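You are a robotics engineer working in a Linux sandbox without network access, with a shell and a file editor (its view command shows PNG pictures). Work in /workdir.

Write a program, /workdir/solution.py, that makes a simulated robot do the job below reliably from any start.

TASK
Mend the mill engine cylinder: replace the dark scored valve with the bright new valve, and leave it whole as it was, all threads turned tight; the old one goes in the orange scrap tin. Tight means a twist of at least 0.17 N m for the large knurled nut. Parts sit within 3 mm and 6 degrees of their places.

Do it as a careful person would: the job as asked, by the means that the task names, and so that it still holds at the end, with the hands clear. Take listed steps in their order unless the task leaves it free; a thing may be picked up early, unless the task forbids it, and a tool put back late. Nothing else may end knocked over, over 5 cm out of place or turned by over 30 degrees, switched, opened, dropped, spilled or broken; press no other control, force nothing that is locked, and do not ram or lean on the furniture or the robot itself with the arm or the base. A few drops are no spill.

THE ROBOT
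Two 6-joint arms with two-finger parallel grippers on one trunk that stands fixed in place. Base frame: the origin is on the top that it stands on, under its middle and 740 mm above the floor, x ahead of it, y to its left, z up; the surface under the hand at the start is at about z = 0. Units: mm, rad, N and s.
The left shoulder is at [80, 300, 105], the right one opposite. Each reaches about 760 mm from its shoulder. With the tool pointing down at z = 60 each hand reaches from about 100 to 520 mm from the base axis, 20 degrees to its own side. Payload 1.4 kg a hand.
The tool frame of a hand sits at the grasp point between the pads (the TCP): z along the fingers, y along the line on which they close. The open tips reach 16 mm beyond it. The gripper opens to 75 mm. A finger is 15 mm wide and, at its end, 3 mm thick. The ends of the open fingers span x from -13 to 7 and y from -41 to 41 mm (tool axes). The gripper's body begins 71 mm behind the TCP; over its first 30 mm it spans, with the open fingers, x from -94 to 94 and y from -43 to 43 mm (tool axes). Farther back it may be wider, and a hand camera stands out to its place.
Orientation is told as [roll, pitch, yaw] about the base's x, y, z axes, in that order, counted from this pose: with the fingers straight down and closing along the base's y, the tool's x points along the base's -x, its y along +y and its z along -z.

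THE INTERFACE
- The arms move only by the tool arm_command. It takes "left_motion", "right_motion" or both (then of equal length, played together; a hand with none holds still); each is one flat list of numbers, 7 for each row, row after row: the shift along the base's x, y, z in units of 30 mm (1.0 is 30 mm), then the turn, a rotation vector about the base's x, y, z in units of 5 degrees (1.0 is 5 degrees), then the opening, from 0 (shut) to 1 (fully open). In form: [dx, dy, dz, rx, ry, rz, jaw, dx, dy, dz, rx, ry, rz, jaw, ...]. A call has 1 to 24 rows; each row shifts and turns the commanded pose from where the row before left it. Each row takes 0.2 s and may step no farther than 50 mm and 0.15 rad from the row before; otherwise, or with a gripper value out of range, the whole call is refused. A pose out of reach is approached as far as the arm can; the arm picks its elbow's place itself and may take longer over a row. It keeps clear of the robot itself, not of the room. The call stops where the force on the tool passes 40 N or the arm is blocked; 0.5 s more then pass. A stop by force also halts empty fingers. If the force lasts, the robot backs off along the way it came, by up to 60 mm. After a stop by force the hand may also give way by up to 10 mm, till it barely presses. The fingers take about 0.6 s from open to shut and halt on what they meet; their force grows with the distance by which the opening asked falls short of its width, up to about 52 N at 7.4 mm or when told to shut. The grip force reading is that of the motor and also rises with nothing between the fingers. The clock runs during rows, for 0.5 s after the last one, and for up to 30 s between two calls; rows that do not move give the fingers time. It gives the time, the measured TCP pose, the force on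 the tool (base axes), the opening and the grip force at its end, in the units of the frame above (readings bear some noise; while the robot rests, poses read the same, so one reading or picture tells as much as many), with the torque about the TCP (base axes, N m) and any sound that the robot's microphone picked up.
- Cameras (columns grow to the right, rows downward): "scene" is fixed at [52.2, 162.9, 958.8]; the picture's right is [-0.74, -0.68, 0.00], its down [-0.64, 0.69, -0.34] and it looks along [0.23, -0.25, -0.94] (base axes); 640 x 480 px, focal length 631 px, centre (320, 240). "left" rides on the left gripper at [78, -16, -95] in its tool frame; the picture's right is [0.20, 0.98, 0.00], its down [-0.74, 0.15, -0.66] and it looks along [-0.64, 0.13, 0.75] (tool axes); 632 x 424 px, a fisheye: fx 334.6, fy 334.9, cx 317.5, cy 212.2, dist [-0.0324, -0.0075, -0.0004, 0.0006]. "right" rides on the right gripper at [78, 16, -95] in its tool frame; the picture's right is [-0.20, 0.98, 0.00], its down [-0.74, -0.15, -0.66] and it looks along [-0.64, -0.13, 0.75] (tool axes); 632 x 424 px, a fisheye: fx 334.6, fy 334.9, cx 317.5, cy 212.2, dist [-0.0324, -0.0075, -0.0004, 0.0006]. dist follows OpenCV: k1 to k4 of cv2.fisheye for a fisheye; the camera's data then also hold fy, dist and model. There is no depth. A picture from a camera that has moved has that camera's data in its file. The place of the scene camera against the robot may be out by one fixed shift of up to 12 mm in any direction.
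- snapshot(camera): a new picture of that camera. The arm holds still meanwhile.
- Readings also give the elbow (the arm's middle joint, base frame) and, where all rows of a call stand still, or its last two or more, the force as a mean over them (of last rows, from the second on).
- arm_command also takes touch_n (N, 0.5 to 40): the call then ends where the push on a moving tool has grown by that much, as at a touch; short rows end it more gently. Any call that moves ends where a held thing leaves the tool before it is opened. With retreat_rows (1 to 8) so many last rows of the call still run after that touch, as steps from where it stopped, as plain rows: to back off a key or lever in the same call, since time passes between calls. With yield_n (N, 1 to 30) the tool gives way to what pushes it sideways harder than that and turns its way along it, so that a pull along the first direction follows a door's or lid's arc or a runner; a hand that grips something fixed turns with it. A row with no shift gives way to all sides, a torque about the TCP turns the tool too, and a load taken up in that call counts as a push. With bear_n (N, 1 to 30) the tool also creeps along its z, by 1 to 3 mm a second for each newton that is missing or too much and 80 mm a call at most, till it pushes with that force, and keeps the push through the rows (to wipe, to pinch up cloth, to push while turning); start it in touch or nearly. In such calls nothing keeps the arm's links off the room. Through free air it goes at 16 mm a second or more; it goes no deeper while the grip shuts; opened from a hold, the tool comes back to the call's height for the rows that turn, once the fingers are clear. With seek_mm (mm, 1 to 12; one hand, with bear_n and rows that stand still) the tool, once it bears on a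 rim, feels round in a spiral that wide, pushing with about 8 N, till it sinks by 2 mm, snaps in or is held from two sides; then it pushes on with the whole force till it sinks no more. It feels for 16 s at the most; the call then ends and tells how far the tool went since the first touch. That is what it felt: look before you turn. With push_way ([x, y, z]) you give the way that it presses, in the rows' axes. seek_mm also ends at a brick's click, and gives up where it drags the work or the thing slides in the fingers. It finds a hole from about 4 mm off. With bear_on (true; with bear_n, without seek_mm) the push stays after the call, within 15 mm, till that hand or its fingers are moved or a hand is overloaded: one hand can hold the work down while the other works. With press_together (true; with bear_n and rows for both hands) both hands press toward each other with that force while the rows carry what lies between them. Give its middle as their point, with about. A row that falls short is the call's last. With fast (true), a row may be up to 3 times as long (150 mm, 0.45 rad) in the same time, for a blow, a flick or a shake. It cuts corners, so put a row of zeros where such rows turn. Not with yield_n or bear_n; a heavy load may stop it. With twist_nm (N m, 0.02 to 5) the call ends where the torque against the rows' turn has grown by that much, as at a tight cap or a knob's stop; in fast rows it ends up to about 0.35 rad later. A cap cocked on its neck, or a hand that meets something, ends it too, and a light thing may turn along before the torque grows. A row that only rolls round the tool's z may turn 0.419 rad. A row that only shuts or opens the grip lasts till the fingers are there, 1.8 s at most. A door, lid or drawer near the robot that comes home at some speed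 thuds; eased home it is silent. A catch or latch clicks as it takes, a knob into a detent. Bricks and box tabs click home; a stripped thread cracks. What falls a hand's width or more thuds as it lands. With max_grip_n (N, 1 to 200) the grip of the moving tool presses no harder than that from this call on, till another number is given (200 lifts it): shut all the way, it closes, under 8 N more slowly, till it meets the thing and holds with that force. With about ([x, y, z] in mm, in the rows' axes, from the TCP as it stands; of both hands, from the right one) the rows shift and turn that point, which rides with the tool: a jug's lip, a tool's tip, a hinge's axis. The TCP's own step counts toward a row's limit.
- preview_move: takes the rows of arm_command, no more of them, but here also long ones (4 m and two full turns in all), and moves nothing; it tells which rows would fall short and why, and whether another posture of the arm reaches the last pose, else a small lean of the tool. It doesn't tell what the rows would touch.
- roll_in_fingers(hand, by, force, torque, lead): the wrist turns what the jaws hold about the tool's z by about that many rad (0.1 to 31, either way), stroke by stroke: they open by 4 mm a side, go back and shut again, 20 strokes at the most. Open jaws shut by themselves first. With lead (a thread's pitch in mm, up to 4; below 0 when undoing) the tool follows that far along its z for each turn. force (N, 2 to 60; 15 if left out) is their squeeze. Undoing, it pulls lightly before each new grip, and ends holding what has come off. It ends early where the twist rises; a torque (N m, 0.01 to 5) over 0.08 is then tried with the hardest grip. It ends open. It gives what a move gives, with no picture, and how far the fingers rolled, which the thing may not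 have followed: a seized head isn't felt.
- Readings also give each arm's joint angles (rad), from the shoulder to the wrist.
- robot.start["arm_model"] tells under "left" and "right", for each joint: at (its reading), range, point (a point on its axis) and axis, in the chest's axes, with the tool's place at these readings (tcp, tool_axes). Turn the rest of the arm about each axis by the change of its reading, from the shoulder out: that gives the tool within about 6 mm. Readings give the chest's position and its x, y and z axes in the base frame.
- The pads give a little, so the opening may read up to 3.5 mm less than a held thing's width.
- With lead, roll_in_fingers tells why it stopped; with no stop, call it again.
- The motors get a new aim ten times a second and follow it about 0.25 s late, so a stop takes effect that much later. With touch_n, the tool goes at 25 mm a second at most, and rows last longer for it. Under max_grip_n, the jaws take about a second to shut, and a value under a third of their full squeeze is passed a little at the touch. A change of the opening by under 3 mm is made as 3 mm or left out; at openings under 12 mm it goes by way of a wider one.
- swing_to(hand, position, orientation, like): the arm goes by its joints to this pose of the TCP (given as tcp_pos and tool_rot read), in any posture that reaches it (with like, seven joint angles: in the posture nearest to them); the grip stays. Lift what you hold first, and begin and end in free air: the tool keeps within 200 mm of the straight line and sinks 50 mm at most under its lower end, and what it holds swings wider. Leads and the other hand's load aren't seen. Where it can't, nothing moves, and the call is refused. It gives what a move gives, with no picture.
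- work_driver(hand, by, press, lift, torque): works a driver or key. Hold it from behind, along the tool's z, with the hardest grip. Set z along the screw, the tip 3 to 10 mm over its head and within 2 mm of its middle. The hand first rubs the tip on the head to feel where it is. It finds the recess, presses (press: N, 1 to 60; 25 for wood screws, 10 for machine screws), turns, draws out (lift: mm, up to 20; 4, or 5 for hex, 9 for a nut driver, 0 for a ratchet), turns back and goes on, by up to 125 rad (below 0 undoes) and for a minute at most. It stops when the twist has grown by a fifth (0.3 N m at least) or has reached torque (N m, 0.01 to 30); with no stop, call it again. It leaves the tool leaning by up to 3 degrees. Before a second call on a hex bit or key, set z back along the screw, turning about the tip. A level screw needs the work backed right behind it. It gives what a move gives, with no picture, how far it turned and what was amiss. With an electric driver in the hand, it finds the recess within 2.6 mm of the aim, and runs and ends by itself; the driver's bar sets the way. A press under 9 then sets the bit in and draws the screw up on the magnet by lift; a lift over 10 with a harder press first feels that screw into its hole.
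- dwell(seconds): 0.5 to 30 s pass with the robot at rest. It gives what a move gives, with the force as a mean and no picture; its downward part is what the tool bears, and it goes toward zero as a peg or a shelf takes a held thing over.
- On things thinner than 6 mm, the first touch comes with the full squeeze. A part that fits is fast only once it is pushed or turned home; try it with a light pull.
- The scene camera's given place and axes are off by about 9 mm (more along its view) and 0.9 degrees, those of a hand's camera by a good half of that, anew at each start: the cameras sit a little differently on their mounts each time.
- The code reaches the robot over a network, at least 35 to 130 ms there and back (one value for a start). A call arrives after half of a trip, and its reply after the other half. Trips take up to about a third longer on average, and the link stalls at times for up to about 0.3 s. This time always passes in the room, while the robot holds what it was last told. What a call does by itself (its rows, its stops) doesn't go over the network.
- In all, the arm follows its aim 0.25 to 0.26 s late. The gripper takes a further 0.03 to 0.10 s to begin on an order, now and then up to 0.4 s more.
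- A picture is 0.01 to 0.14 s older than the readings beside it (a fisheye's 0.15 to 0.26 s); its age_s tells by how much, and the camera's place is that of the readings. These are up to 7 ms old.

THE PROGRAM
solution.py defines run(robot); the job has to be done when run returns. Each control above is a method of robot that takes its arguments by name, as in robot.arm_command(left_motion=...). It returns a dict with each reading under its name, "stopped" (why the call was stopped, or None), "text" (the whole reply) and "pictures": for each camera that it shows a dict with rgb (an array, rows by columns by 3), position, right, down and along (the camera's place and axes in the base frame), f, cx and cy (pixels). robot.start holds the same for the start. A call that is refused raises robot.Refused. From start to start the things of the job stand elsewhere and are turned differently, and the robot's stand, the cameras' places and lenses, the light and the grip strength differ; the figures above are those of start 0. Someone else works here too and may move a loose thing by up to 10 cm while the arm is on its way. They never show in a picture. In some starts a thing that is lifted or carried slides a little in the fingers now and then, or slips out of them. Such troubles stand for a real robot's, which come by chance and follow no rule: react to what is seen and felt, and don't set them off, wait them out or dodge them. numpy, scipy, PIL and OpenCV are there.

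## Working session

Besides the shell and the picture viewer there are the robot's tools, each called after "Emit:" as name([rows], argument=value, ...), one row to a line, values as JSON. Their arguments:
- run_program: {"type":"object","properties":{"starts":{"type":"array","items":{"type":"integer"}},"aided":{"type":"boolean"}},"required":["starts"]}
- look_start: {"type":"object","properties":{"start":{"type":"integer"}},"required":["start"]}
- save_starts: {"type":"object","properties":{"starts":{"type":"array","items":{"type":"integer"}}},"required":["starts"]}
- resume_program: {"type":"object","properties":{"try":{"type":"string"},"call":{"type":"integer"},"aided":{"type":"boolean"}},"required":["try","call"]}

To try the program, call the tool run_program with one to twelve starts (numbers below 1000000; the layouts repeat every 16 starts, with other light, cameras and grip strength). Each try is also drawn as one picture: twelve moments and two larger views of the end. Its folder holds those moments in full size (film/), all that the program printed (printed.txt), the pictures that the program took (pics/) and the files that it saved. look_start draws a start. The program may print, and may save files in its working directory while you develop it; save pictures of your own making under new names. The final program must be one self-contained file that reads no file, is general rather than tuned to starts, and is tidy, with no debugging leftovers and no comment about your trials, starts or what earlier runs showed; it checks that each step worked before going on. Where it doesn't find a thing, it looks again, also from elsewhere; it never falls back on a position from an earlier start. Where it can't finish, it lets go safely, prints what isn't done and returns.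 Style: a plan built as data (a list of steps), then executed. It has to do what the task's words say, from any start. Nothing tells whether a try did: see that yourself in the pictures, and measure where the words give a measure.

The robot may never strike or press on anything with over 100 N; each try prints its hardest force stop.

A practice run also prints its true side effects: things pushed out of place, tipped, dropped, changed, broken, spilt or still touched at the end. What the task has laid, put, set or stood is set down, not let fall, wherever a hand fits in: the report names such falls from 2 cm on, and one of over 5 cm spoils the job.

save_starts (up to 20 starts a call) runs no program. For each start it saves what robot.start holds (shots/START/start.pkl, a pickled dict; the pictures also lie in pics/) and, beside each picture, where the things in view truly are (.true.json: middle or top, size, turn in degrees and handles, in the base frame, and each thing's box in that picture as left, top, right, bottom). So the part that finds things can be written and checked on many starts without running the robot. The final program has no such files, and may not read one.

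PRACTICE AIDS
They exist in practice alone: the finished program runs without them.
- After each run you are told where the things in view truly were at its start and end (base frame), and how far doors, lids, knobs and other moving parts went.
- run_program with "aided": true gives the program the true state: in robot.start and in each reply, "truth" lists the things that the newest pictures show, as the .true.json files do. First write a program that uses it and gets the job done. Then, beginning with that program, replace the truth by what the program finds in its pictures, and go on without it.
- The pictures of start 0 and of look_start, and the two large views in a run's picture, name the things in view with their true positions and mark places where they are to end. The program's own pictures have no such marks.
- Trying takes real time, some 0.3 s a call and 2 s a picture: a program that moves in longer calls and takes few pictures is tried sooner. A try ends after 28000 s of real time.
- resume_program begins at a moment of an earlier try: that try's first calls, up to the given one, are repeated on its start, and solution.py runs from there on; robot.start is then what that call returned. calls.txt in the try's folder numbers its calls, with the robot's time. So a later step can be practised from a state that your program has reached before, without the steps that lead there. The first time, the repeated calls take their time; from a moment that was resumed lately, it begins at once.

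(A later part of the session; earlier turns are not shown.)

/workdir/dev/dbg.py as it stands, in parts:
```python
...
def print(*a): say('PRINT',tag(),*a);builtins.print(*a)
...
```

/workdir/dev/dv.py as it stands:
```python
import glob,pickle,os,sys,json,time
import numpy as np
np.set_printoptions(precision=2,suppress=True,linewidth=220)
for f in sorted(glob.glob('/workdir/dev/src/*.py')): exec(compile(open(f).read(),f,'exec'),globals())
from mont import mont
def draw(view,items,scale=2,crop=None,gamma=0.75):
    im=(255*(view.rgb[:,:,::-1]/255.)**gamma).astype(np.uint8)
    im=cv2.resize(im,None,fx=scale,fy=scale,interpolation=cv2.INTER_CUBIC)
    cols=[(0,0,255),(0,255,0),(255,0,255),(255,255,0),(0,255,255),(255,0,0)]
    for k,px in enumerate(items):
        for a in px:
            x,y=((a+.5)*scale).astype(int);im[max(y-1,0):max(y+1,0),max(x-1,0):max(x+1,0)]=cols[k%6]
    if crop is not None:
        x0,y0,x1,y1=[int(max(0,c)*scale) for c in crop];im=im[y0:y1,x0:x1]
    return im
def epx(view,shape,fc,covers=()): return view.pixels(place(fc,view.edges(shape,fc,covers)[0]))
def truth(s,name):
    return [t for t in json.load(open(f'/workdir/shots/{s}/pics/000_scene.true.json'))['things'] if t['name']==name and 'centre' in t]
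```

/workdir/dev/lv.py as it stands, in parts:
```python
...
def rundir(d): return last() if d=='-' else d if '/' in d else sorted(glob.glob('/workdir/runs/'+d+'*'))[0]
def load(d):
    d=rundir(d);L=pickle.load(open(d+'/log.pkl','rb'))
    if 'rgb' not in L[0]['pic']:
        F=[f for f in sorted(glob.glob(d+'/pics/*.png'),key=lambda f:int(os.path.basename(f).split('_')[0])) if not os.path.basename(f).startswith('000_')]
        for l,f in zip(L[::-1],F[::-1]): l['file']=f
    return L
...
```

```bash
cd /workdir/dev; cat src/90_job.py; cat dbg.py; cat mk.sh lg.sh lv.py res.py ed.py
```

```text
# ---------------------------------------------------------------- the steps

THREAD_PITCH, THREAD_LENGTH, HALF_STROKE, NUT_OPENING = 1.0, 6.0, 1.9, 42.0
STROKE_CLIMB = THREAD_PITCH * HALF_STROKE / np.pi
RUN_DOWN_GRIP, TIGHT = 25.0, 0.37
SEARCH = ((0, 0), (0, 0), (1.2, 0), (-1.2, 0), (0, 1.2), (0, -1.2), (2.2, 0), (-2.2, 0), (0, 2.2), (0, -2.2))


def find_cylinder(bench, _):
    """Finds the cylinder, and learns how the nearer arm truly stands to it."""
    for camera in ("scene", "left", "right"):
        frame, score = spot_cylinder(View(bench.robot.snapshot(camera=camera)["pictures"][camera]))
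        if score > 0.5:
            break
    else:
        for arm in bench.arms:
            arm.follow([arm.joints + (0.35 * np.sign(arm.axes[0, 2] * -arm.pivots[0, 1]), -0.2, 0, 0, 0, 0)])
        raise Trouble("no camera shows the cylinder")
    bench.assume_cylinder(frame)
    arm = bench.main = min(bench.arms, key=lambda arm: length(arm.base))
    if not arm.calibrated:
        calibrate(bench, arm)
    travel(bench, arm, arm.leaning(hand_pose(50 * unit(arm.base) + UP * 168, arm.bearing((0, 0)))))
    view = arm.snap()
    view.frame = inverse(arm.root) @ view.frame
    frame, score = spot_cylinder(view)
    if score > 0.4:
        bench.assume_cylinder(frame)
    if min(view.agree for view in [bench.look(arm)] + look_round(bench, arm, np.zeros(3), (1.4, -1.4))) < 0.4:
        raise Trouble("the cylinder is not where it seemed to be")


def survey(bench, _):
    """Notes roughly where the tin and the new valve are, to keep clear of them."""
    views = [bench.overview(), bench.look(bench.main)]
    engage(bench, bench.main)
    views.append(bench.overview())
    for part in (bench.parts["tin"], bench.parts["new valve"]):
        found = [spot for view in views for spot in spots(bench, view, part) if spot[0] > 0.4]
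        if found:
            part.frame = pose(max(found, key=lambda spot: spot[0] - length(spot[1]) / 900)[1])


def arc(arm, centre, yaws, heights):
    """The joint path that turns the hand about an upright through centre."""
    count = int(abs(yaws[1] - yaws[0]) / 0.39) + 1
    stops = zip(np.linspace(*yaws, count + 1)[1:], np.linspace(*heights, count + 1)[1:])
    return [arm.joints_for(arm.lifted(hand_pose((*centre[:2], z), yaw), 0)) for yaw, z in stops]


def stroke_ends(arm, nut):
    """The lowest and highest yaw of the hand at a nut."""
    middle = arm.bearing(nut.seat[:3, 3]) + arm.offsets[5] * arm.axes[5, 2]
    return middle - HALF_STROKE, middle + HALF_STROKE


def straddle(bench, arm, nut, height, yaw):
    """Brings the open fingers round a nut on its stud."""
    goal = hand_pose((*nut.seat[:2, 3], height), yaw)
    arm.set_jaw(NUT_OPENING)
    if length(step_between(arm.tool, goal)[:3]) > 10:
        travel(bench, arm, arm.lifted(goal, 155 - height))
        bench.look(arm)
        arm.slide(goal, 8)
    else:
        arm.follow(arc(arm, goal[:3, 3], (arm.heading(arm.tool), yaw), (height, height)), fast=True)
    line_up(bench, arm, lambda: goal, 1.0)


def rises_when_pulled(arm):
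    start, aim = arm.tool[2, 3], arm.aim.copy()
    arm.play([arm.joints_for(arm.lifted(arm.tool_at(aim), 9), aim)])
    if arm.tool[2, 3] - start > 3:
        return True
    arm.play([aim])
    return False


def unscrew(bench, nut):
    """Undoes a nut stroke by stroke, till it follows a light pull."""
    arm, centre = bench.main, nut.seat[:3, 3]
    low, high = stroke_ends(arm, nut)
    for _ in range(20):
        height = nut.frame[2, 3] + nut.grip_depth - 0.5
        straddle(bench, arm, nut, height, low)
        close_on(arm, nut, 2 * nut.radius)
        arm.follow(arc(arm, centre, (low, high), (height, height + STROKE_CLIMB)), fast=True)
        nut.frame = shifted(nut.seat, UP * min(nut.frame[2, 3] + STROKE_CLIMB - centre[2], THREAD_LENGTH))
        if nut.frame[2, 3] > centre[2] + THREAD_LENGTH - 1 and rises_when_pulled(arm):
            arm.held, arm.grip, nut.fitted = nut, pose((0, 0, nut.grip_depth - 1), DOWN), False
            arm.slide(arm.lifted(hand_pose((*centre[:2], 155), high), 0), 5)
            bench.look(arm)
            return
    raise Trouble(f"the {nut.name} does not come off")


def seat_tool(arm, part, grip, height):
    """The handiest pose of the hand at which a part in this grip is over its seat, at a height."""
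    frame = pose((*part.seat[:2, 3], height))
    if part.turns > 2:
        return frame @ flat(0, 0, 0, stroke_ends(arm, part)[1] - 0.1 - yaw_of(grip[:3, :3].T @ DOWN)) @ inverse(grip)
    tools = [copy @ inverse(grip) for copy in part.copies(frame)]
    return min(tools, key=lambda tool: abs(arm.heading(tool) - arm.bearing(tool[:3, 3])))


def fits_seat(arm, part, grip):
    """Whether a grip can take a part to its seat."""
    squarely = part.turns > 2 or abs(grip[1, 1]) > 0.99
    upright = slant_of(grip) < (6 if part.turns > 2 else 16)
    return squarely and upright and all(arm.reaches(seat_tool(arm, part, grip, height), 0.0)
                                        for height in (part.seat[2, 3], part.mouth + 2))


def take_off(bench, part):
    """Takes a part off the cylinder and sets it aside."""
    arm = bench.main
    if not part.sure:
        locate(bench, part)
    engage(bench, arm)
    if part.fitted and part.turns > 2:
        unscrew(bench, part)
    elif part.frame[2, 3] > PORT_FACE:
        fetch(bench, arm, part, lambda grip: not part.fitted or fits_seat(arm, part, grip))
    if arm.held:
        set_aside(bench, arm)
        watch(bench, arm, part, 4.0)


def in_tin(bench, part):
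    tin = bench.parts["tin"]
    inner = place(inverse(tin.frame), part.frame[:3, 3])
    return tin.sure and part.sure and not part.fitted and np.all(np.abs(inner) < (42, 27, 14))


def tin_plan(bench, arm, part, grip):
    """A point of the tin's floor (in the tin's frame) and axes of the hand with which it can set a part there."""
    tin, room = bench.parts["tin"], Room(bench, arm, part)
    for inner in ((0, 0, -7), (18, 0, -7), (-18, 0, -7)):
        spot = place(tin.frame, inner)
        for turned in (0, -30, 30, -60, 60, -90, 90):
            tool = arm.leaning(hand_pose(spot + UP * (part.half[2] + grip[2, 3] + 8), arm.bearing(spot) + turned * DEG))
            if tool is not None and slant_of(tool) < 30:
                if room.opening(shifted(resting_tool(arm, part, grip, spot, tool[:3, :3]), UP), width_of(part, grip)):
                    return inner, tool[:3, :3]
    return None


def scrap(bench, part):
    """Takes a part out of the cylinder and lays it in the tin."""
    tin, arm = bench.parts["tin"], bench.main
    if not tin.sure:
        locate(bench, tin)
    if part.fitted:
        fetch(bench, arm, part, lambda grip: fits_seat(arm, part, grip))
    elif not part.sure:
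        locate(bench, part)
    if arm.held or not in_tin(bench, part):
        upright = pose((0, 0, part.grip_depth), DOWN)
        arm = next((arm for arm in sorted(bench.arms, key=lambda arm: arm is not bench.main)
                    if tin_plan(bench, arm, part, upright)), None)
        if arm is None:
            raise Trouble("neither hand reaches the tin")
        fetch(bench, arm, part, lambda grip: tin_plan(bench, arm, part, grip) is not None)
        engage(bench, arm)
        inner, axes = tin_plan(bench, arm, part, arm.grip) or tin_plan(bench, arm, part, upright)
        put_down(bench, arm, lambda: place(tin.frame, inner), axes, tin)
        watch(bench, arm, part, 4.0, 3.0)
        if not in_tin(bench, part):
            raise Trouble(f"the {part.name} is not in the tin")


def insert(bench, part, rest_height):
    """Fetches a part and lowers it into or onto its guide, till it rests at rest_height."""
    arm = bench.main
    fetch(bench, arm, part, lambda grip: fits_seat(arm, part, grip))
    engage(bench, arm)

    def goal(height, aside=(0, 0)):
        return arm.lifted(shifted(seat_tool(arm, part, arm.grip, height), (*aside, 0)), 0)

    def height():
        return (arm.tool @ arm.grip)[2, 3]

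    travel(bench, arm, goal(max(part.mouth + 14, STUD_TOP + 18)))
    bench.look(arm)
    if not fits_seat(arm, part, arm.grip):
        raise Trouble(f"the {part.name} has slid in the fingers")
    for aside in SEARCH:
        arm.slide(goal(part.mouth + 2, aside), 4)
        line_up(bench, arm, lambda: goal(part.mouth + 2, aside), 0.5)
        entry = max(part.mouth - 6, rest_height)
        touch_down(arm, goal(entry, aside), 2)
        bench.look(arm)
        if height() < (part.mouth + entry) / 2:
            break
    else:
        raise Trouble(f"the {part.name} does not go in")
    while height() > rest_height + 8:
        before = height()
        arm.slide(goal(max(before - 12, rest_height + 4)), 3)
        if before - height() < 1.5:
            break
    if touch_down(arm, goal(rest_height), 6) > 4:
        raise Trouble(f"the {part.name} jams on its way down")
    let_go(arm, 17)


def seating_error(bench, arm, part):
    """Looks from two sides at a part that was just put in. Gives its error as a share of what is allowed."""
    views = [bench.look(arm)]
    travel(bench, arm, arm.leaning(hand_pose(UP * 150, arm.heading(arm.tool) + np.pi / 2)))
    views.append(bench.look(arm))
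    seat = nearest_copy(part, part.seat, part.frame)
    part.frame, fit = fit_part(bench, views, part, seat, 1.5, 2.5, 0.3)
    if fit.agree < 0.38:
        part.sure = False
        raise Trouble(f"the {part.name} is not where it should be")
    miss = step_between(seat, part.frame)
    return max(length(miss[:2]) / 3, miss[2] / 2, length(miss[3:]) / (6 * DEG))


def put_back(bench, part):
    """Puts a part in its place on the cylinder."""
    arm = bench.main
    if not part.sure:
        locate(bench, part)
    if not part.fitted:
        insert(bench, part, part.seat[2, 3])
        arm.slide(arm.lifted(arm.tool, 25), 6)
        part.settings += 1
        if seating_error(bench, arm, part) > min(0.45 + 0.15 * part.settings, 0.9):
            raise Trouble(f"the {part.name} does not sit right")
    part.fitted, part.frame = True, part.seat


def pull_tight(bench, arm, nut, height):
    """Turns a nut on slowly with the hardest grip. Tells whether the twist rose and held."""
    low, high = stroke_ends(arm, nut)
    yaw, twists = (low + high) / 2 + 0.7, [0.0] * 3
    straddle(bench, arm, nut, height, yaw)
    close_on(arm, nut, 2 * nut.radius)
    while len(twists) < 60 and np.median(twists[-3:]) < TIGHT:
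        arm.follow(arc(arm, nut.seat[:3, 3], (yaw, yaw - 0.03), (height, height)))
        yaw, twists = yaw - 0.03, twists + [arm.torque[2]]
    arm.set_jaw(NUT_OPENING, relax=True)
    return np.median(twists[-3:]) >= TIGHT


def screw_on(bench, nut):
    """Sets a nut on its stud, runs it down and turns it tight."""
    arm, centre = bench.main, nut.seat[:3, 3]
    if not nut.sure:
        locate(bench, nut)
    if not nut.fitted:
        insert(bench, nut, centre[2] + THREAD_LENGTH)
        nut.fitted, nut.frame = True, shifted(nut.seat, UP * THREAD_LENGTH)
    (low, high), height = stroke_ends(arm, nut), centre[2] + nut.grip_depth + 1
    for _ in range(20):
        straddle(bench, arm, nut, height, high)
        close_on(arm, nut, 2 * nut.radius, RUN_DOWN_GRIP)
        press = 2.0 if nut.frame[2, 3] > centre[2] + THREAD_LENGTH - 1.5 else 0.6
        free = arm.follow(arc(arm, centre, (high, low), (height - press + 0.6, height - press)), fast=True, twist_nm=0.14)
        nut.frame = shifted(nut.seat, UP * max(nut.frame[2, 3] - centre[2] - STROKE_CLIMB, 0))
        if (not free or arm.torque[2] > 0.2) and pull_tight(bench, arm, nut, height):
            break
    else:
        raise Trouble(f"the {nut.name} does not come tight")
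    nut.frame = shifted(nut.seat, (nut.frame[:3, 3] - centre) / 2)
    arm.slide(arm.lifted(arm.tool, 22), 6)
    frame = watch(bench, arm, nut, 2.5)
    if frame[2, 3] > centre[2] + 2:
        nut.frame = shifted(nut.seat, UP * (frame[2, 3] - centre[2]))
        unscrew(bench, nut)
        raise Trouble(f"the {nut.name} was tight before it was down")
    nut.frame = nut.seat


def check_scrap(bench, part):
    """Makes sure that a part still lies in the tin."""
    if not any(arm.held for arm in bench.arms):
        locate(bench, bench.parts["tin"])
        part.sure = False
    scrap(bench, part)


def stand_clear(bench, _):
    for arm in bench.arms:
        if arm.held:
            set_aside(bench, arm)
        retire(bench, arm)


# ---------------------------------------------------------------- the plan

PLAN = [
    (find_cylinder, None, "find the cylinder"),
    (survey, None, "look over the bench"),
    (take_off, "rear nut", "take off the rear nut"),
    (take_off, "front nut", "take off the front nut"),
    (take_off, "plate", "take off the plate"),
    (take_off, "chest", "take off the chest"),
    (scrap, "old valve", "lay the old valve in the tin"),
    (put_back, "new valve", "seat the new valve"),
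    (put_back, "chest", "put the chest back"),
    (put_back, "plate", "put the plate back"),
    (screw_on, "rear nut", "screw the rear nut on tight"),
    (screw_on, "front nut", "screw the front nut on tight"),
    (check_scrap, "old valve", "see that the old valve is in the tin"),
    (stand_clear, None, "take the hands clear"),
]


def back_off(bench):
    """Frees the hands from whatever they were at."""
    for arm in bench.arms:
        if not arm.held and arm.gap < 60:
            let_go(arm, 18)
        if bench.main and Room(bench, arm).hand_room(arm.tool) < 12:
            rise(arm, 30, 5)


def carry_out(bench, step, part_name, tries=6):
    """Runs a step, again after a mishap. Tells whether it worked."""
    for attempt in range(tries):
        try:
            if attempt:
                back_off(bench)
            step(bench, bench.parts.get(part_name))
            return True
        except (Trouble, bench.robot.Refused) as trouble:
            print(f"{step.__name__}: {trouble}")
    return False


def run(robot):
    bench = Bench(robot)
    for index, (step, part_name, _) in enumerate(PLAN):
        if not carry_out(bench, step, part_name):
            if bench.main:
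                carry_out(bench, stand_clear, None, 3)
            print("Not done: " + "; ".join(words for _, _, words in PLAN[index:-1]))
            return
    print("The cylinder is mended.")


import pickle, time, traceback, builtins, base64, zlib
np.set_printoptions(precision=1,suppress=True,linewidth=220)
LOG=[];STATES=[];_out=open('log.txt','w');_t0=time.time();RB=[None];RESUME=None;TMAX=1500;STOP_AFTER=99
def say(*a): builtins.print(*a,file=_out,flush=True)
def print(*a): say('PRINT',tag(),*a);builtins.print(*a)
def tag(): return '#%d t=%.0f'%(RB[0].n,RB[0].t)
def dump(): pickle.dump(LOG,open('log.pkl','wb'));pickle.dump(STATES,open('states.pkl','wb'));pickle.dump(CALLS,open('calls.pkl','wb'))
class Stop(BaseException): pass
class Spy:
    def __init__(s,robot,n=0): s.r=robot;s.start=robot.start;s.Refused=robot.Refused;s.n=n;s.truth=robot.start.get('truth');s.t=s.t0=robot.start.get('time_s',0);s.W=None;s.known={}
    def __getattr__(s,name):
        def call(**kw):
            if s.t-s.t0>TMAX: raise Stop()
            r=getattr(s.r,name)(**kw);s.n+=1;s.t=r.get('time_s',s.t)
            s.truth=r.get('truth')
            if name=='snapshot':
                LOG.append(dict(n=s.n,side=kw['camera'],pic={k:v for k,v in r['pictures'][kw['camera']].items() if k!='rgb'},truth=s.truth))
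            extra=[l[:150] for l in r['text'].split('\n') if not l.startswith(('left_','right_','chest','time_s','taken')) and 'joints allow' not in l and l.strip()]
            if extra or r['stopped']: say('   !#%d'%s.n,r['stopped'],extra)
            return r
        return call
SHORT={'bright new valve':'new','blue valve chest':'chest','bright chest plate':'plate','large knurled nut':'nut','orange scrap tin':'tin','blue mill cylinder':'cyl','dark scored valve':'old'}
def tr(*names):
    R=RB[0];T=[t for t in (R.truth or []) if 'centre' in t]
    for t in T:
        if t['name']=='blue mill cylinder' and R.W is None: R.W=inverse(flat(*t['centre'][:2],0,t['yaw']*DEG))
    if R.W is None: return ''
    out=[]
    for t in T:
        k=SHORT.get(t['name'],'old' if 'valve' in t['name'] and ('dark' in t['name'] or 'scored' in t['name']) else None)
        if k and (not names or any(k in n for n in names)): out.append('%s%s/%.0f/%s'%(k,place(R.W,t['centre']).round().astype(int).tolist(),wrapped(t.get('yaw',0)*DEG+yaw_of(R.W))/DEG,t.get('tilt')))
    return 'TRUE '+' '.join(out).replace(', ',',')
def fr(f): return 'None' if f is None else '%s/%.1f/%.1f'%(f[:3,3].round(1),yaw_of(f)/DEG,np.arccos(np.clip(f[2,2],-1,1))/DEG)
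def hand(A):
    T=A.tool;return '%s p%s z%s yaw%.0f F%s Tz%.2f gap%.1f/%.0f'%(A.side[0],T[:3,3],T[:2,2]/DEG,np.arctan2(-T[0,1],T[1,1])/DEG,A.force.round(),A.torque[2],A.gap,A.grip_force)
_snap=Arm.snap
def snap(self):
    v=_snap(self)
    LOG[-1].update(tool=self.tool,mount=self.mount.copy(),gap=self.gap,joints=self.joints.copy(),offsets=self.offsets.copy(),root=self.root.copy())
    return v
Arm.snap=snap
_look=Bench.look
def look(self,arm):
    b=arm.tool;v=_look(self,arm)
    LOG[-1].update(before=b,tool=arm.tool,root=arm.root.copy(),held=arm.held and arm.held.name,grip=arm.grip,parts={k:(p.frame,p.fitted) for k,p in self.parts.items()},after=arm.offsets.copy())
    say('      look',tag(),arm.side[0],'%.2f'%v.agree,'at',arm.tool[:3,3],'moved',step_between(b,arm.tool)[:3],*(['held %.2f'%v.held_agree,arm.grip[:3,3],arm.grip[:2,2]/DEG] if arm.held else []))
    return v
Bench.look=look
def trace(name,fmt,indent='    '):
    f=globals()[name]
    def g(*a,**k):
        try: r=f(*a,**k)
        except Trouble as e:
            say(indent+name,tag(),'RAISED',e);raise
        say(indent+name,tag(),*fmt(r,*a,**k));return r
    g.__name__=name;globals()[name]=g
trace('close_on',lambda r,A,p,*a:(hand(A),tr(p.name)))
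trace('touch_down',lambda r,A,g,m:('%.1f'%r,hand(A),fr(A.tool@A.grip),tr(A.held.name)))
trace('rises_when_pulled',lambda r,A:(r,hand(A),tr('nut')))
trace('pull_tight',lambda r,B,A,n,h:(r,hand(A),tr('nut')))
trace('watch',lambda r,B,A,p,*a:(p.name,fr(r),tr(p.name)))
trace('inspect',lambda r,B,p,pos:(p.name,pos,r and r.side,fr(p.frame),tr(p.name)),'  ')
trace('work_out_pose',lambda r,B,v,p,pos:(len(v),fr(r[0]),'%.2f'%r[1]))
trace('grasp',lambda r,B,A,p,g:(p.name,hand(A),tr(p.name)),'  ')
trace('put_down',lambda r,B,A,*a:(hand(A),tr()),'  ')
trace('let_go',lambda r,A,*a:(hand(A),))
trace('line_up',lambda r,B,A,g,*a:('miss',step_between(A.tool,g())*np.r_[1,1,1,[1/DEG]*3]))
trace('insert',lambda r,B,p,h:(p.name,tr(p.name)),'  ')
trace('relay',lambda r,B,p,h:(p.name,tr(p.name)),'  ')
trace('calibrate_mount',lambda r,s,m:('%.2f'%r[1],step_between(m,r[0])*np.r_[1,1,1,[1/DEG]*3]))
_follow=Arm.follow
def follow(self,path,**o):
    r=_follow(self,path,**o)
    if o.get('fast') and self.jaw==0: say('    stroke',tag(),r,hand(self),tr('nut'))
    elif len(path)==1 and self.jaw==0 and not self.held: say('      tw %.2f'%self.torque[2],'%.1f'%(self.heading(self.tool)/DEG))
    return r
Arm.follow=follow
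CALLS=[]
_play=Arm.play
def play(self,path,**o):
    a,j,s=self.aim.copy(),self.joints.copy(),self.sag.copy();r=None
    try:
        r=_play(self,path,**o);return r
    finally: CALLS.append(dict(n=self.robot.n,side=self.side,aim0=a,j0=j,sag=s,path=np.array(path),aim=self.aim.copy(),j=self.joints.copy(),held=self.held and self.held.name,jaw=self.jaw,r=r,o=o,F=self.force,T=self.torque,by=[f.name for f in traceback.extract_stack(limit=8)]))
Arm.play=play
trace('seating_error',lambda r,B,A,p:('%.2f'%r,fr(p.frame),tr(p.name)))
def save_state(B):
    return dict(n=B.robot.n,state=B.state.copy(),doubt=B.doubt,main=B.main and B.main.side,clutter=list(B.clutter),W=B.robot.W,
        parts={k:{a:v for a,v in vars(p).items() if a in('frame','fitted','sure')} for k,p in B.parts.items()},
        arms=[{a:(v and v.name if a=='held' else v) for a,v in vars(A).items() if a!='robot'} for A in B.arms])
def load_state(robot,S):
    B=object.__new__(Bench);B.robot=robot;B.parts=make_parts();B.cylinder=cylinder_shape();B.clutter=S['clutter'];B.state=S['state'];B.doubt=S['doubt'];B.arms=[]
    for k,d in S['parts'].items(): vars(B.parts[k]).update(d)
    for d in S['arms']:
        A=object.__new__(Arm);vars(A).update(d);A.robot=robot;A.held=B.parts.get(d['held']);B.arms.append(A)
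    B.main=next((A for A in B.arms if A.side==S['main']),None);robot.n=S['n'];robot.W=S['W']
    return B
_carry=carry_out
def carry_out(B,step,name,*a):
    k=next(i for i,p in enumerate(PLAN) if p[0] is step and p[1]==name)
    STATES.append((k,pickle.dumps(save_state(B))))
    say('=== %d'%k,step.__name__,name,tag(),'real %.0f'%(time.time()-_t0))
    ok=_carry(B,step,name,*a)
    say('--- %d'%k,ok,tag(),'cyl',B.state[12:14],'%.1f'%(B.state[14]/DEG),'off',(B.state[:12]*1e3).round().astype(int),tr());dump()
    if k>=STOP_AFTER: raise Stop()
    return ok
_run=run
def run(robot):
    RB[0]=R=Spy(robot);tr()
    try:
        if RESUME is None: _run(R)
        else:
            k,S=pickle.loads(zlib.decompress(base64.b64decode(RESUME)));B=load_state(R,pickle.loads(S))
            for step,name,_ in PLAN[k:]:
                if not carry_out(B,step,name): break
    except Stop: say('STOP')
    except Exception: say(traceback.format_exc());builtins.print(traceback.format_exc()[-300:])
    dump()
#!/bin/bash
cd /workdir/dev; cat src/*.py dbg.py "$@" > ../solution.py
#!/bin/bash
# lg.sh RUN from to [all]
d=$(ls -d /workdir/runs/$1* | head -1)
sed -n "/^=== $2 /,/^--- ${3:-$2} /p" $d/log.txt | { [ -n "$4" ] && cat || grep -v "      look\|line_up"; } | sed 's/TRUE new.*chest.*plate.*/TRUE../' | awk '/      tw/{printf "%s ",$2; next} {print}' | cut -c1-200
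from dv import *
def last(k=-1): return sorted(glob.glob('/workdir/runs/*'))[k]
def rundir(d): return last() if d=='-' else d if '/' in d else sorted(glob.glob('/workdir/runs/'+d+'*'))[0]
def load(d):
    d=rundir(d);L=pickle.load(open(d+'/log.pkl','rb'))
    if 'rgb' not in L[0]['pic']:
        F=[f for f in sorted(glob.glob(d+'/pics/*.png'),key=lambda f:int(os.path.basename(f).split('_')[0])) if not os.path.basename(f).startswith('000_')]
        for l,f in zip(L[::-1],F[::-1]): l['file']=f
    return L
def mkview(l):
    v=View(dict(l['pic'],rgb=cv2.imread(l['file'])[:,:,::-1]) if 'file' in l else l['pic'])
    if 'tool' in l: v.frame=l['tool']@l['mount'];v.covers=[(gripper_shape(l['gap']),inverse(l['mount']),1.5)]
    return v
def marks(l):
    v=mkview(l);P=make_parts();sh=cylinder_shape();out=[];cov=[]
    if 'parts' not in l: return []
    for k,(f,fitted) in l['parts'].items():
        if k==l['held']: fc=inverse(l['mount'])@l['grip'];out.append(epx(v,P[k].shape,fc));cov=[(P[k].shape,fc,1.5)]
        elif fitted: sh.join(P[k].shape,f)
        elif f is not None: out.append(epx(v,P[k].shape,inverse(v.frame)@f))
    return [epx(v,sh,inverse(v.frame),cov)]+([np.vstack(out)] if out else [])
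if __name__=='__main__':
    L=load(sys.argv[1]);ns=[int(x) for x in sys.argv[2].split(',')]
    sc=float(sys.argv[3]) if len(sys.argv)>3 else 1
    crop=[int(x) for x in sys.argv[4].split(',')] if len(sys.argv)>4 and sys.argv[4]!='-' else (0,0,640,480)
    S=[min(L,key=lambda l:abs(l['n']-n)) for n in ns]
    ims=[draw(mkview(l),marks(l) if len(sys.argv)<6 else [],sc,crop) for l in S]
    mont(ims,max(1,min(len(ims),1550//ims[0].shape[1])),'/tmp/a.png',1,[l['n'] for l in S])
"""res.py RUN STEP [extra python lines]: builds solution.py that resumes at a step; prints the call number."""
import sys,glob,pickle,zlib,base64,os
d=sorted(glob.glob('/workdir/runs/'+sys.argv[1]+'*'))[0]
k,S=next(s for s in pickle.load(open(d+'/states.pkl','rb')) if s[0]==int(sys.argv[2]))
open('/tmp/res_extra.py','w').write('RESUME=%r\n'%base64.b64encode(zlib.compress(pickle.dumps((k,S)))).decode()+'\n'.join(sys.argv[3:])+'\n')
os.system('/workdir/dev/mk.sh /tmp/res_extra.py');print(os.path.basename(d),'call',pickle.loads(S)['n'])
def sub(p,old,new,cnt=1):
    p='/workdir/dev/src/'+p+'.py' if '.' not in p else p
    s=open(p).read();assert s.count(old)>=1,('missing',p,old[:60]);assert cnt==0 or s.count(old)==cnt,('many',p,old[:60])
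    open(p,'w').write(s.replace(old,new))
def between(p,a,b,new):
    p='/workdir/dev/src/'+p+'.py' if '.' not in p else p
    s=open(p).read();i=s.index(a);j=len(s) if b is None else s.index(b,i+1)
    open(p,'w').write(s[:i]+new+s[j:])
```

```bash
cd /workdir/dev; ./lg.sh 013_start63 3 3 all | head -90
```

```text
=== 3 take_off front nut #121 t=145 real 196
      look #124 t=150 l 0.61 at [ 29.1  -1.2 155.4] moved [-1.9 -1.1 -1. ]
      look #126 t=151 l 0.64 at [ 29.9   0.6 132.6] moved [-0.4  0.2 -0. ]
      look #131 t=154 l 0.64 at [ 28.4   0.2 129.4] moved [-0.7  0.7 -0.2]
    line_up #131 t=154 miss [ 0.6 -0.2  0.6  0.1 -0.2 -0.1]
    close_on #132 t=156 l p[ 28.3   0.3 129.3] z[-0.3 -0.2] yaw-55 F[-1.  2. -1.] Tz-0.01 gap23.5/50 TRUE nut[-9,99,19]/-127/0 nut[29,0,118]/0/0
    stroke #133 t=158 True l p[ 27.3  -0.4 129. ] z[-0.3 -0.4] yaw163 F[ 2. -3. -0.] Tz-0.05 gap23.5/50 TRUE nut[-9,99,19]/-127/0 nut[29,0,119]/-142/0
      look #136 t=162 l 0.64 at [ 31.4  -0.7 134.2] moved [-0.2 -0.5  0. ]
      look #139 t=163 l 0.66 at [ 30.1  -0.  130.4] moved [0.8 0.  0.1]
    line_up #140 t=164 miss [ 0.1  0.3  0.3 -0.  -0.2  0.3]
    close_on #141 t=165 l p[ 28.9  -0.3 130.1] z[-0.1  0.1] yaw-55 F[ 0. -2.  2.] Tz-0.05 gap23.7/50 TRUE nut[-9,99,19]/-127/0 nut[29,0,119]/-142/0
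    stroke #142 t=168 True l p[ 27.4  -0.6 129.7] z[-0.2 -0.1] yaw163 F[-0. -2. -1.] Tz-0.06 gap23.7/50 TRUE nut[-9,99,19]/-127/0 nut[29,0,120]/77/0
      look #145 t=171 l 0.55 at [ 29.8  -2.  132.5] moved [0.6 0.5 0.4]
    line_up #148 t=174 miss [-0.  -0.4  0.5 -0.1  0.  -0.2]
    close_on #149 t=174 l p[ 29.1   0.7 130.8] z[0.1 0.2] yaw-55 F[ 0. -1. -0.] Tz-0.02 gap23.8/50 TRUE nut[-9,99,19]/-127/0 nut[29,0,120]/77/0
    stroke #150 t=177 True l p[ 28.3   1.7 130.9] z[-0.1  0.1] yaw163 F[ 1. -3.  0.] Tz-0.04 gap23.8/50 TRUE nut[-9,99,19]/-127/0 nut[29,0,120]/-65/0
      look #153 t=181 l 0.64 at [ 29.   -1.3 132.3] moved [-1.4 -0.  -0.6]
    line_up #157 t=184 miss [ 0.4  0.4 -0.4  0.2 -0.1  0. ]
    close_on #158 t=185 l p[ 28.8  -0.4 132.1] z[-0.  -0.1] yaw-55 F[-0.  0.  0.] Tz0.04 gap23.7/50 TRUE nut[-9,99,19]/-127/0 nut[29,0,120]/-65/0
    stroke #159 t=188 True l p[ 26.3   1.3 131.5] z[-0.5  0.1] yaw163 F[ 1. -2.  1.] Tz-0.05 gap23.5/50 TRUE nut[-9,99,19]/-127/0 nut[29,0,121]/152/0
      look #162 t=191 l 0.65 at [ 30.9  -0.7 133.6] moved [1.7 1.2 0.8]
    line_up #163 t=192 miss [ 0.1 -0.5 -0.2 -0.  -0.1 -0.4]
    close_on #164 t=193 l p[ 30.    0.8 133. ] z[0.4 0.2] yaw-55 F[ 2. -1.  1.] Tz0.01 gap23.4/50 TRUE nut[-9,99,19]/-127/0 nut[29,0,121]/152/0
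    stroke #165 t=196 True l p[ 26.4   1.9 132.4] z[-0.5  0.3] yaw163 F[ 3. -2.  1.] Tz-0.07 gap23.5/50 TRUE nut[-9,99,19]/-127/0 nut[29,0,122]/11/0
      look #168 t=200 l 0.63 at [ 28.5  -3.4 133.2] moved [-1.  -1.5 -0.5]
      look #173 t=203 l 0.66 at [ 29.6   0.4 133.8] moved [ 0.3 -0.5  0. ]
    line_up #175 t=204 miss [ 0.   0.1 -0.4  0.1  0.  -0.2]
    close_on #176 t=205 l p[ 29.2  -0.4 133.5] z[ 0.  -0.1] yaw-55 F[0. 0. 3.] Tz-0.02 gap23.5/50 TRUE nut[-9,99,19]/-127/0 nut[29,0,122]/11/0
    stroke #177 t=208 True l p[ 27.4  -0.4 133.1] z[ 0.1 -0.2] yaw163 F[ 2. -2.  1.] Tz-0.05 gap23.5/50 TRUE nut[-9,99,19]/-127/0 nut[29,0,122]/-131/0
      look #180 t=211 l 0.63 at [ 28.9   0.5 134.8] moved [-0.7  0.4  0. ]
    line_up #184 t=214 miss [ 0.1  0.8  0.4  0.1 -0.   0.2]
    close_on #185 t=216 l p[ 29.   -0.9 133.3] z[-0.  -0.1] yaw-55 F[0. 1. 0.] Tz-0.01 gap23.5/50 TRUE nut[-9,99,19]/-127/0 nut[29,0,122]/-131/0
    stroke #186 t=218 True l p[ 26.3   0.5 132.7] z[-0.5 -0. ] yaw163 F[ 1. -2.  0.] Tz-0.08 gap23.5/50 TRUE nut[-9,99,19]/-127/0 nut[29,0,123]/86/0
      look #189 t=222 l 0.65 at [ 30.4  -0.3 135.6] moved [-0.5  1.1  0.4]
    line_up #192 t=224 miss [-0.3  0.3 -0.  -0.1  0.1 -0. ]
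    close_on #193 t=225 l p[ 29.1  -0.2 134.3] z[0.1 0.1] yaw-55 F[-0. -1. -0.] Tz0.00 gap23.7/50 TRUE nut[-9,99,19]/-127/0 nut[29,0,123]/87/0
    stroke #194 t=228 True l p[ 26.2   1.5 133.5] z[-0.9  0. ] yaw163 F[-0.  1.  0.] Tz-0.02 gap23.7/50 TRUE nut[-9,99,19]/-127/0 nut[29,0,123]/-55/0
      look #197 t=231 l 0.64 at [ 31.5  -2.7 136. ] moved [ 0.9 -0.5 -0. ]
      look #202 t=234 l 0.65 at [ 28.6  -0.9 133.8] moved [ 0.9 -0.9 -0.5]
    line_up #206 t=238 miss [-0.2 -0.  -0.2  0.   0.  -0. ]
    close_on #207 t=238 l p[ 29.1   0.5 135. ] z[ 0.1 -0. ] yaw-55 F[ 0. -0.  0.] Tz0.00 gap23.8/50 TRUE nut[-9,99,19]/-127/0 nut[29,0,123]/-55/0
    stroke #208 t=241 True l p[ 28.1  -0.8 134.4] z[-0.1 -0.4] yaw163 F[-0. -1.  0.] Tz-0.05 gap23.8/50 TRUE nut[-9,99,19]/-127/0 nut[29,0,124]/163/0
    rises_when_pulled #210 t=242 False l p[ 28.2  -0.4 134.3] z[-0.1 -0.4] yaw163 F[-0. -1.  0.] Tz-0.03 gap23.8/50 TRUE nut[-9,99,19]/-127/0 nut[29,0,124]/163/0
      look #213 t=246 l 0.65 at [ 28.8   0.2 136.7] moved [-0.9  0.6 -0.1]
    line_up #217 t=249 miss [ 0.5  0.7  0.4  0.1 -0.1 -0.4]
    close_on #218 t=250 l p[ 29.1  -0.2 134.8] z[0.1 0. ] yaw-55 F[ 0. -1.  0.] Tz-0.02 gap23.7/50 TRUE nut[-9,99,19]/-127/0 nut[29,0,124]/163/0
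    stroke #219 t=253 True l p[ 26.8   1.3 137.4] z[-0.1  0.1] yaw163 F[ 2. -1.  0.] Tz0.01 gap23.7/50 TRUE nut[-9,99,19]/-127/0 nut[29,0,127]/20/0
    rises_when_pulled #221 t=254 False l p[ 25.6  -1.3 139.6] z[-0.1 -0.2] yaw163 F[ 1. -0.  3.] Tz0.02 gap23.7/50 TRUE nut[-9,99,19]/-127/0 nut[28,-2,129]/20/0
      look #224 t=258 l 0.51 at [ 29.6  -1.9 138.4] moved [-0.2 -0.   0.2]
      look #228 t=260 l 0.54 at [ 28.9  -0.8 135.8] moved [ 0.3 -0.3 -0.3]
    line_up #228 t=260 miss [ 0.1  0.8  0.2  0.1 -0.3  0.8]
    close_on #229 t=261 RAISED the fingers did not close on the front nut
PRINT #229 t=261 take_off: the fingers did not close on the front nut
    let_go #230 t=263 l p[ 29.   -0.2 135.7] z[-0.2 -0. ] yaw-56 F[ 0. -0.  0.] Tz0.01 gap23.2/0
      look #234 t=266 l 0.53 at [ 30.1   0.8 157.6] moved [0.2 0.3 0.5]
      look #236 t=268 l 0.52 at [ 29.4  -0.  137.6] moved [ 0.2 -0.4  0.2]
    line_up #240 t=271 miss [ 1.2  0.2  0.3  0.2 -0.2 -0. ]
    close_on #241 t=272 RAISED the fingers did not close on the front nut
PRINT #241 t=272 take_off: the fingers did not close on the front nut
    let_go #242 t=273 l p[ 29.    0.2 136.2] z[0.1 0.1] yaw-55 F[0. 0. 0.] Tz0.00 gap23.2/0
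      look #246 t=276 l 0.52 at [ 29.    0.2 156.8] moved [-0.2  0.3 -0.4]
      look #248 t=278 l 0.54 at [ 28.8  -0.2 136.4] moved [-1.  -0.   0.2]
    line_up #248 t=278 miss [ 0.2  0.2 -0.4 -0.1  0.2  0.2]
    close_on #249 t=279 RAISED the fingers did not close on the front nut
PRINT #249 t=279 take_off: the fingers did not close on the front nut
    let_go #250 t=280 l p[ 28.7   0.1 136.8] z[0.2 0.2] yaw-56 F[-1. -0.  0.] Tz-0.02 gap23.2/0
      look #254 t=283 l 0.52 at [ 31.1   0.9 156.7] moved [ 1.2 -0.1 -0.3]
      look #256 t=285 l 0.52 at [ 30.1   0.2 137.9] moved [-0.8  0.2  0.1]
    line_up #260 t=288 miss [ 0.9  0.6  1.2  0.3 -0.2  0.1]
    close_on #261 t=289 RAISED the fingers did not close on the front nut
PRINT #261 t=289 take_off: the fingers did not close on the front nut
    let_go #262 t=290 l p[ 29.   -0.8 136.5] z[0.2 0.1] yaw-56 F[-1.  0.  0.] Tz0.02 gap23.2/0
      look #266 t=294 l 0.51 at [ 30.9   0.4 156.2] moved [ 0.6 -0.4  0. ]
      look #268 t=295 l 0.53 at [ 30.4   0.  138.5] moved [-0.  -0.1  0.5]
      look #271 t=297 l 0.54 at [ 29.2  -0.2 135.2] moved [ 0.4 -0.2 -0.4]
    line_up #271 t=297 miss [-0.2  0.2  0.8  0.  -0.1 -0. ]
    close_on #272 t=298 RAISED the fingers did not close on the front nut
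PRINT #272 t=298 take_off: the fingers did not close on the front nut
    let_go #273 t=299 l p[ 29.7  -1.  135.2] z[-0.1 -0. ] yaw-55 F[1. 0. 1.] Tz0.01 gap23.4/0
      look #277 t=303 l 0.52 at [ 30.4   1.  157.4] moved [-0.4  0.6 -0.1]
      look #279 t=304 l 0.52 at [ 29.6   0.4 138.9] moved [ 0.2 -0.4  0. ]
      look #281 t=305 l 0.53 at [ 29.    0.2 136. ] moved [-0.3  0.6  0.3]
    line_up #281 t=305 miss [-0.  -0.2  0.  -0.3  0.2  0. ]
    close_on #282 t=307 RAISED the fingers did not close on the front nut
PRINT #282 t=307 take_off: the fingers did not close on the front nut
--- 3 False #282 t=307 cyl [250.5 168.2] -91.8 off [ 20   9 -17 -34   9  40   0   0   0   0   0   0] TRUE..
```

```bash
cd /workdir/dev; tail -25 /workdir/runs/013_start63/log.txt | cut -c1-260; cat > c12.py <<'E'
from lv import *
C=pickle.load(open(rundir('013_start63')+'/calls.pkl','rb'))
np.set_printoptions(precision=0,suppress=True,linewidth=220)
for c in C:
    if c['n'] in(208,209,210,219,220,221,222) or c['n']>=282:
        print(c['n'],c['side'],c['by'][-4:-1],c['r'],'lag0',(c['aim0']-c['j0'])*1e3,'dAim',(c['aim']-c['aim0'])*1e3,'dj',(c['j']-c['j0'])*1e3,'lag',(c['aim']-c['j'])*1e3,'sag',c['sag']*1e3,c['F'],c['jaw'])
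E
python c12.py; ls /workdir/runs/013_start63 /workdir/runs/013_start63/film
```

```text
      look #256 t=285 l 0.52 at [ 30.1   0.2 137.9] moved [-0.8  0.2  0.1]
    line_up #260 t=288 miss [ 0.9  0.6  1.2  0.3 -0.2  0.1]
    close_on #261 t=289 RAISED the fingers did not close on the front nut
PRINT #261 t=289 take_off: the fingers did not close on the front nut
    let_go #262 t=290 l p[ 29.   -0.8 136.5] z[0.2 0.1] yaw-56 F[-1.  0.  0.] Tz0.02 gap23.2/0
      look #266 t=294 l 0.51 at [ 30.9   0.4 156.2] moved [ 0.6 -0.4  0. ]
      look #268 t=295 l 0.53 at [ 30.4   0.  138.5] moved [-0.  -0.1  0.5]
      look #271 t=297 l 0.54 at [ 29.2  -0.2 135.2] moved [ 0.4 -0.2 -0.4]
    line_up #271 t=297 miss [-0.2  0.2  0.8  0.  -0.1 -0. ]
    close_on #272 t=298 RAISED the fingers did not close on the front nut
PRINT #272 t=298 take_off: the fingers did not close on the front nut
    let_go #273 t=299 l p[ 29.7  -1.  135.2] z[-0.1 -0. ] yaw-55 F[1. 0. 1.] Tz0.01 gap23.4/0
      look #277 t=303 l 0.52 at [ 30.4   1.  157.4] moved [-0.4  0.6 -0.1]
      look #279 t=304 l 0.52 at [ 29.6   0.4 138.9] moved [ 0.2 -0.4  0. ]
      look #281 t=305 l 0.53 at [ 29.    0.2 136. ] moved [-0.3  0.6  0.3]
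    line_up #281 t=305 miss [-0.  -0.2  0.  -0.3  0.2  0. ]
    close_on #282 t=307 RAISED the fingers did not close on the front nut
PRINT #282 t=307 take_off: the fingers did not close on the front nut
--- 3 False #282 t=307 cyl [250.5 168.2] -91.8 off [ 20   9 -17 -34   9  40   0   0   0   0   0   0] TRUE new[159,-111,9]/29/0 chest[0,0,92]/0/0 plate[0,0,107]/0/0 nut[-9,99,19]/-127/0 nut[11,11,124]/-57/90 cyl[0,0,68]/0/0 tin[200,75,23]/0/0
=== 13 stand_clear None #282 t=307 real 430
   !#283 stopped in row 16 (left hand): the held thing left the tool; the commanded pose is now the measured one ['stopped in row 16 (left hand): the held thing left the tool; the commanded pose is now the measured one']
PRINT #283 t=310 stand_clear: the left hand was stopped on its way
    let_go #284 t=311 l p[-39.1  40.1 231.3] z[12.6 22.3] yaw6 F[ 1. -0. -0.] Tz0.00 gap18.1/0
--- 13 True #285 t=315 cyl [250.5 168.2] -91.8 off [ 20   9 -17 -34   9  40   0   0   0   0   0   0] TRUE new[159,-111,9]/29/0 chest[-26,14,92]/12/0 plate[-25,14,107]/12/0 nut[-8,99,19]/-129/0 nut[25,197,7]/-35/0 cyl[-26,14,68]/12/0
PRINT #285 t=315 Not done: take off the front nut; take off the plate; take off the chest; lay the old valve in the tin; seat the new valve; put the chest back; put the plate back; screw the rear nut on tight; screw the front nut on tight; see that the old val
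208 left ['unscrew', 'follow', 'follow'] True lag0 [-8.  8.  7. -4. -4. -2.] dAim [-349.  -30.   11.   15.    1. 3462.] dj [-351.  -11.   12.    6.   -1. 3453.] lag [ -6. -11.   5.   5.  -2.   8.] sag [-4.  0.  1. -0.  0. -1.] [-0. -1.  0.] 0.0
209 left ['unscrew', 'g', 'rises_when_pulled'] True lag0 [ -6. -11.   5.   5.  -2.   8.] dAim [ -0.   2. -37.  35.  -0.  -0.] dj [-1.  1. -1.  5. -1. -1.] lag [ -5. -10. -31.  35.  -1.   8.] sag [-4.  0.  1. -0.  0. -1.] [-1. -3. -9.] 0.0
210 left ['unscrew', 'g', 'rises_when_pulled'] True lag0 [ -5. -10. -31.  35.  -1.   8.] dAim [  0.  -2.  37. -35.   0.   0.] dj [ 0.  1.  0. -6.  1. -1.] lag [ -5. -13.   6.   5.  -2.   9.] sag [-4.  0.  1. -0.  0. -1.] [-0. -1.  0.] 0.0
219 left ['unscrew', 'follow', 'follow'] True lag0 [ -7.  -7. -13.  -0.  -5.  -3.] dAim [-352.  -15.   23.   15.    1. 3453.] dj [-360.  -12.   -0.   14.    3. 3440.] lag [ 0. -9. 10.  1. -7. 10.] sag [-4.  0. -2. -0.  0. -1.] [ 2. -1.  0.] 0.0
220 left ['unscrew', 'g', 'rises_when_pulled'] True lag0 [ 0. -9. 10.  1. -7. 10.] dAim [ -0.   2. -38.  35.  -0.  -0.] dj [ 2. -4. -8. 26. -1.  2.] lag [ -1.  -3. -19.  11.  -6.   8.] sag [-4.  0. -2. -0.  0. -1.] [-0.  1. -1.] 0.0
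221 left ['unscrew', 'g', 'rises_when_pulled'] True lag0 [ -1.  -3. -19.  11.  -6.   8.] dAim [  0.  -2.  38. -35.   0.   0.] dj [ -2.  -3.   5. -11.  -1.  -0.] lag [  1.  -3.  13. -13.  -5.   8.] sag [-4.  0. -2. -0.  0. -1.] [ 1. -0.  3.] 0.0
222 left ['unscrew', 'straddle', 'set_jaw'] True lag0 [  1.  -3.  13. -13.  -5.   8.] dAim [0. 0. 0. 0. 0. 0.] dj [-0.  1. -1.  2. -0.  2.] lag [  1.  -4.  14. -15.  -5.   6.] sag [-4.  0. -2. -0.  0. -1.] [ 1. -1.  0.] 0.56
282 left ['g', 'close_on', 'set_jaw'] True lag0 [-8. 11.  6. -8.  0. -1.] dAim [0. 0. 0. 0. 0. 0.] dj [-2. -0. -0.  0. -0.  2.] lag [-6. 11.  7. -9.  0. -3.] sag [-5.  1. -3. -4.  2. -1.] [ 0. -0.  3.] 0.0
283 left ['travel', 'follow', 'follow'] False lag0 [-6. 11.  7. -9.  0. -3.] dAim [-348. -226. -179.  -67.   -6.  671.] dj [-349. -216. -169.  -72.   -8.  669.] lag [-5.  1. -3. -4.  2. -1.] sag [-5.  1. -3. -4.  2. -1.] [-0.  0. -0.] 0.0
284 left ['g', 'let_go', 'set_jaw'] True lag0 [-5.  1. -3. -4.  2. -1.] dAim [0. 0. 0. 0. 0. 0.] dj [ 2. -0.  0.  0. -1. -1.] lag [-7.  1. -3. -4.  3.  1.] sag [-5.  1. -3. -4.  2. -1.] [ 1. -0. -0.] 0.24
285 left ['travel', 'follow', 'follow'] True lag0 [-7.  1. -3. -4.  3.  1.] dAim [-533. -308. -238.  -98.    9. 1026.] dj [-545. -310. -230.  -90.    8. 1009.] lag [  6.   4. -11. -11.   4.  18.] sag [-5.  1. -3. -4.  2. -1.] [ 0. -1. -1.] 0.24
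/workdir/runs/013_start63:
calls.pkl
calls.txt
film
film.png
log.pkl
log.txt
pics
printed.txt
solution.py
states.pkl

/workdir/runs/013_start63/film:
00_0s.png
01_21s.png
02_31s.png
03_56s.png
04_79s.png
05_97s.png
06_121s.png
07_143s.png
08_181s.png
09_225s.png
10_264s.png
11_315s.png
```

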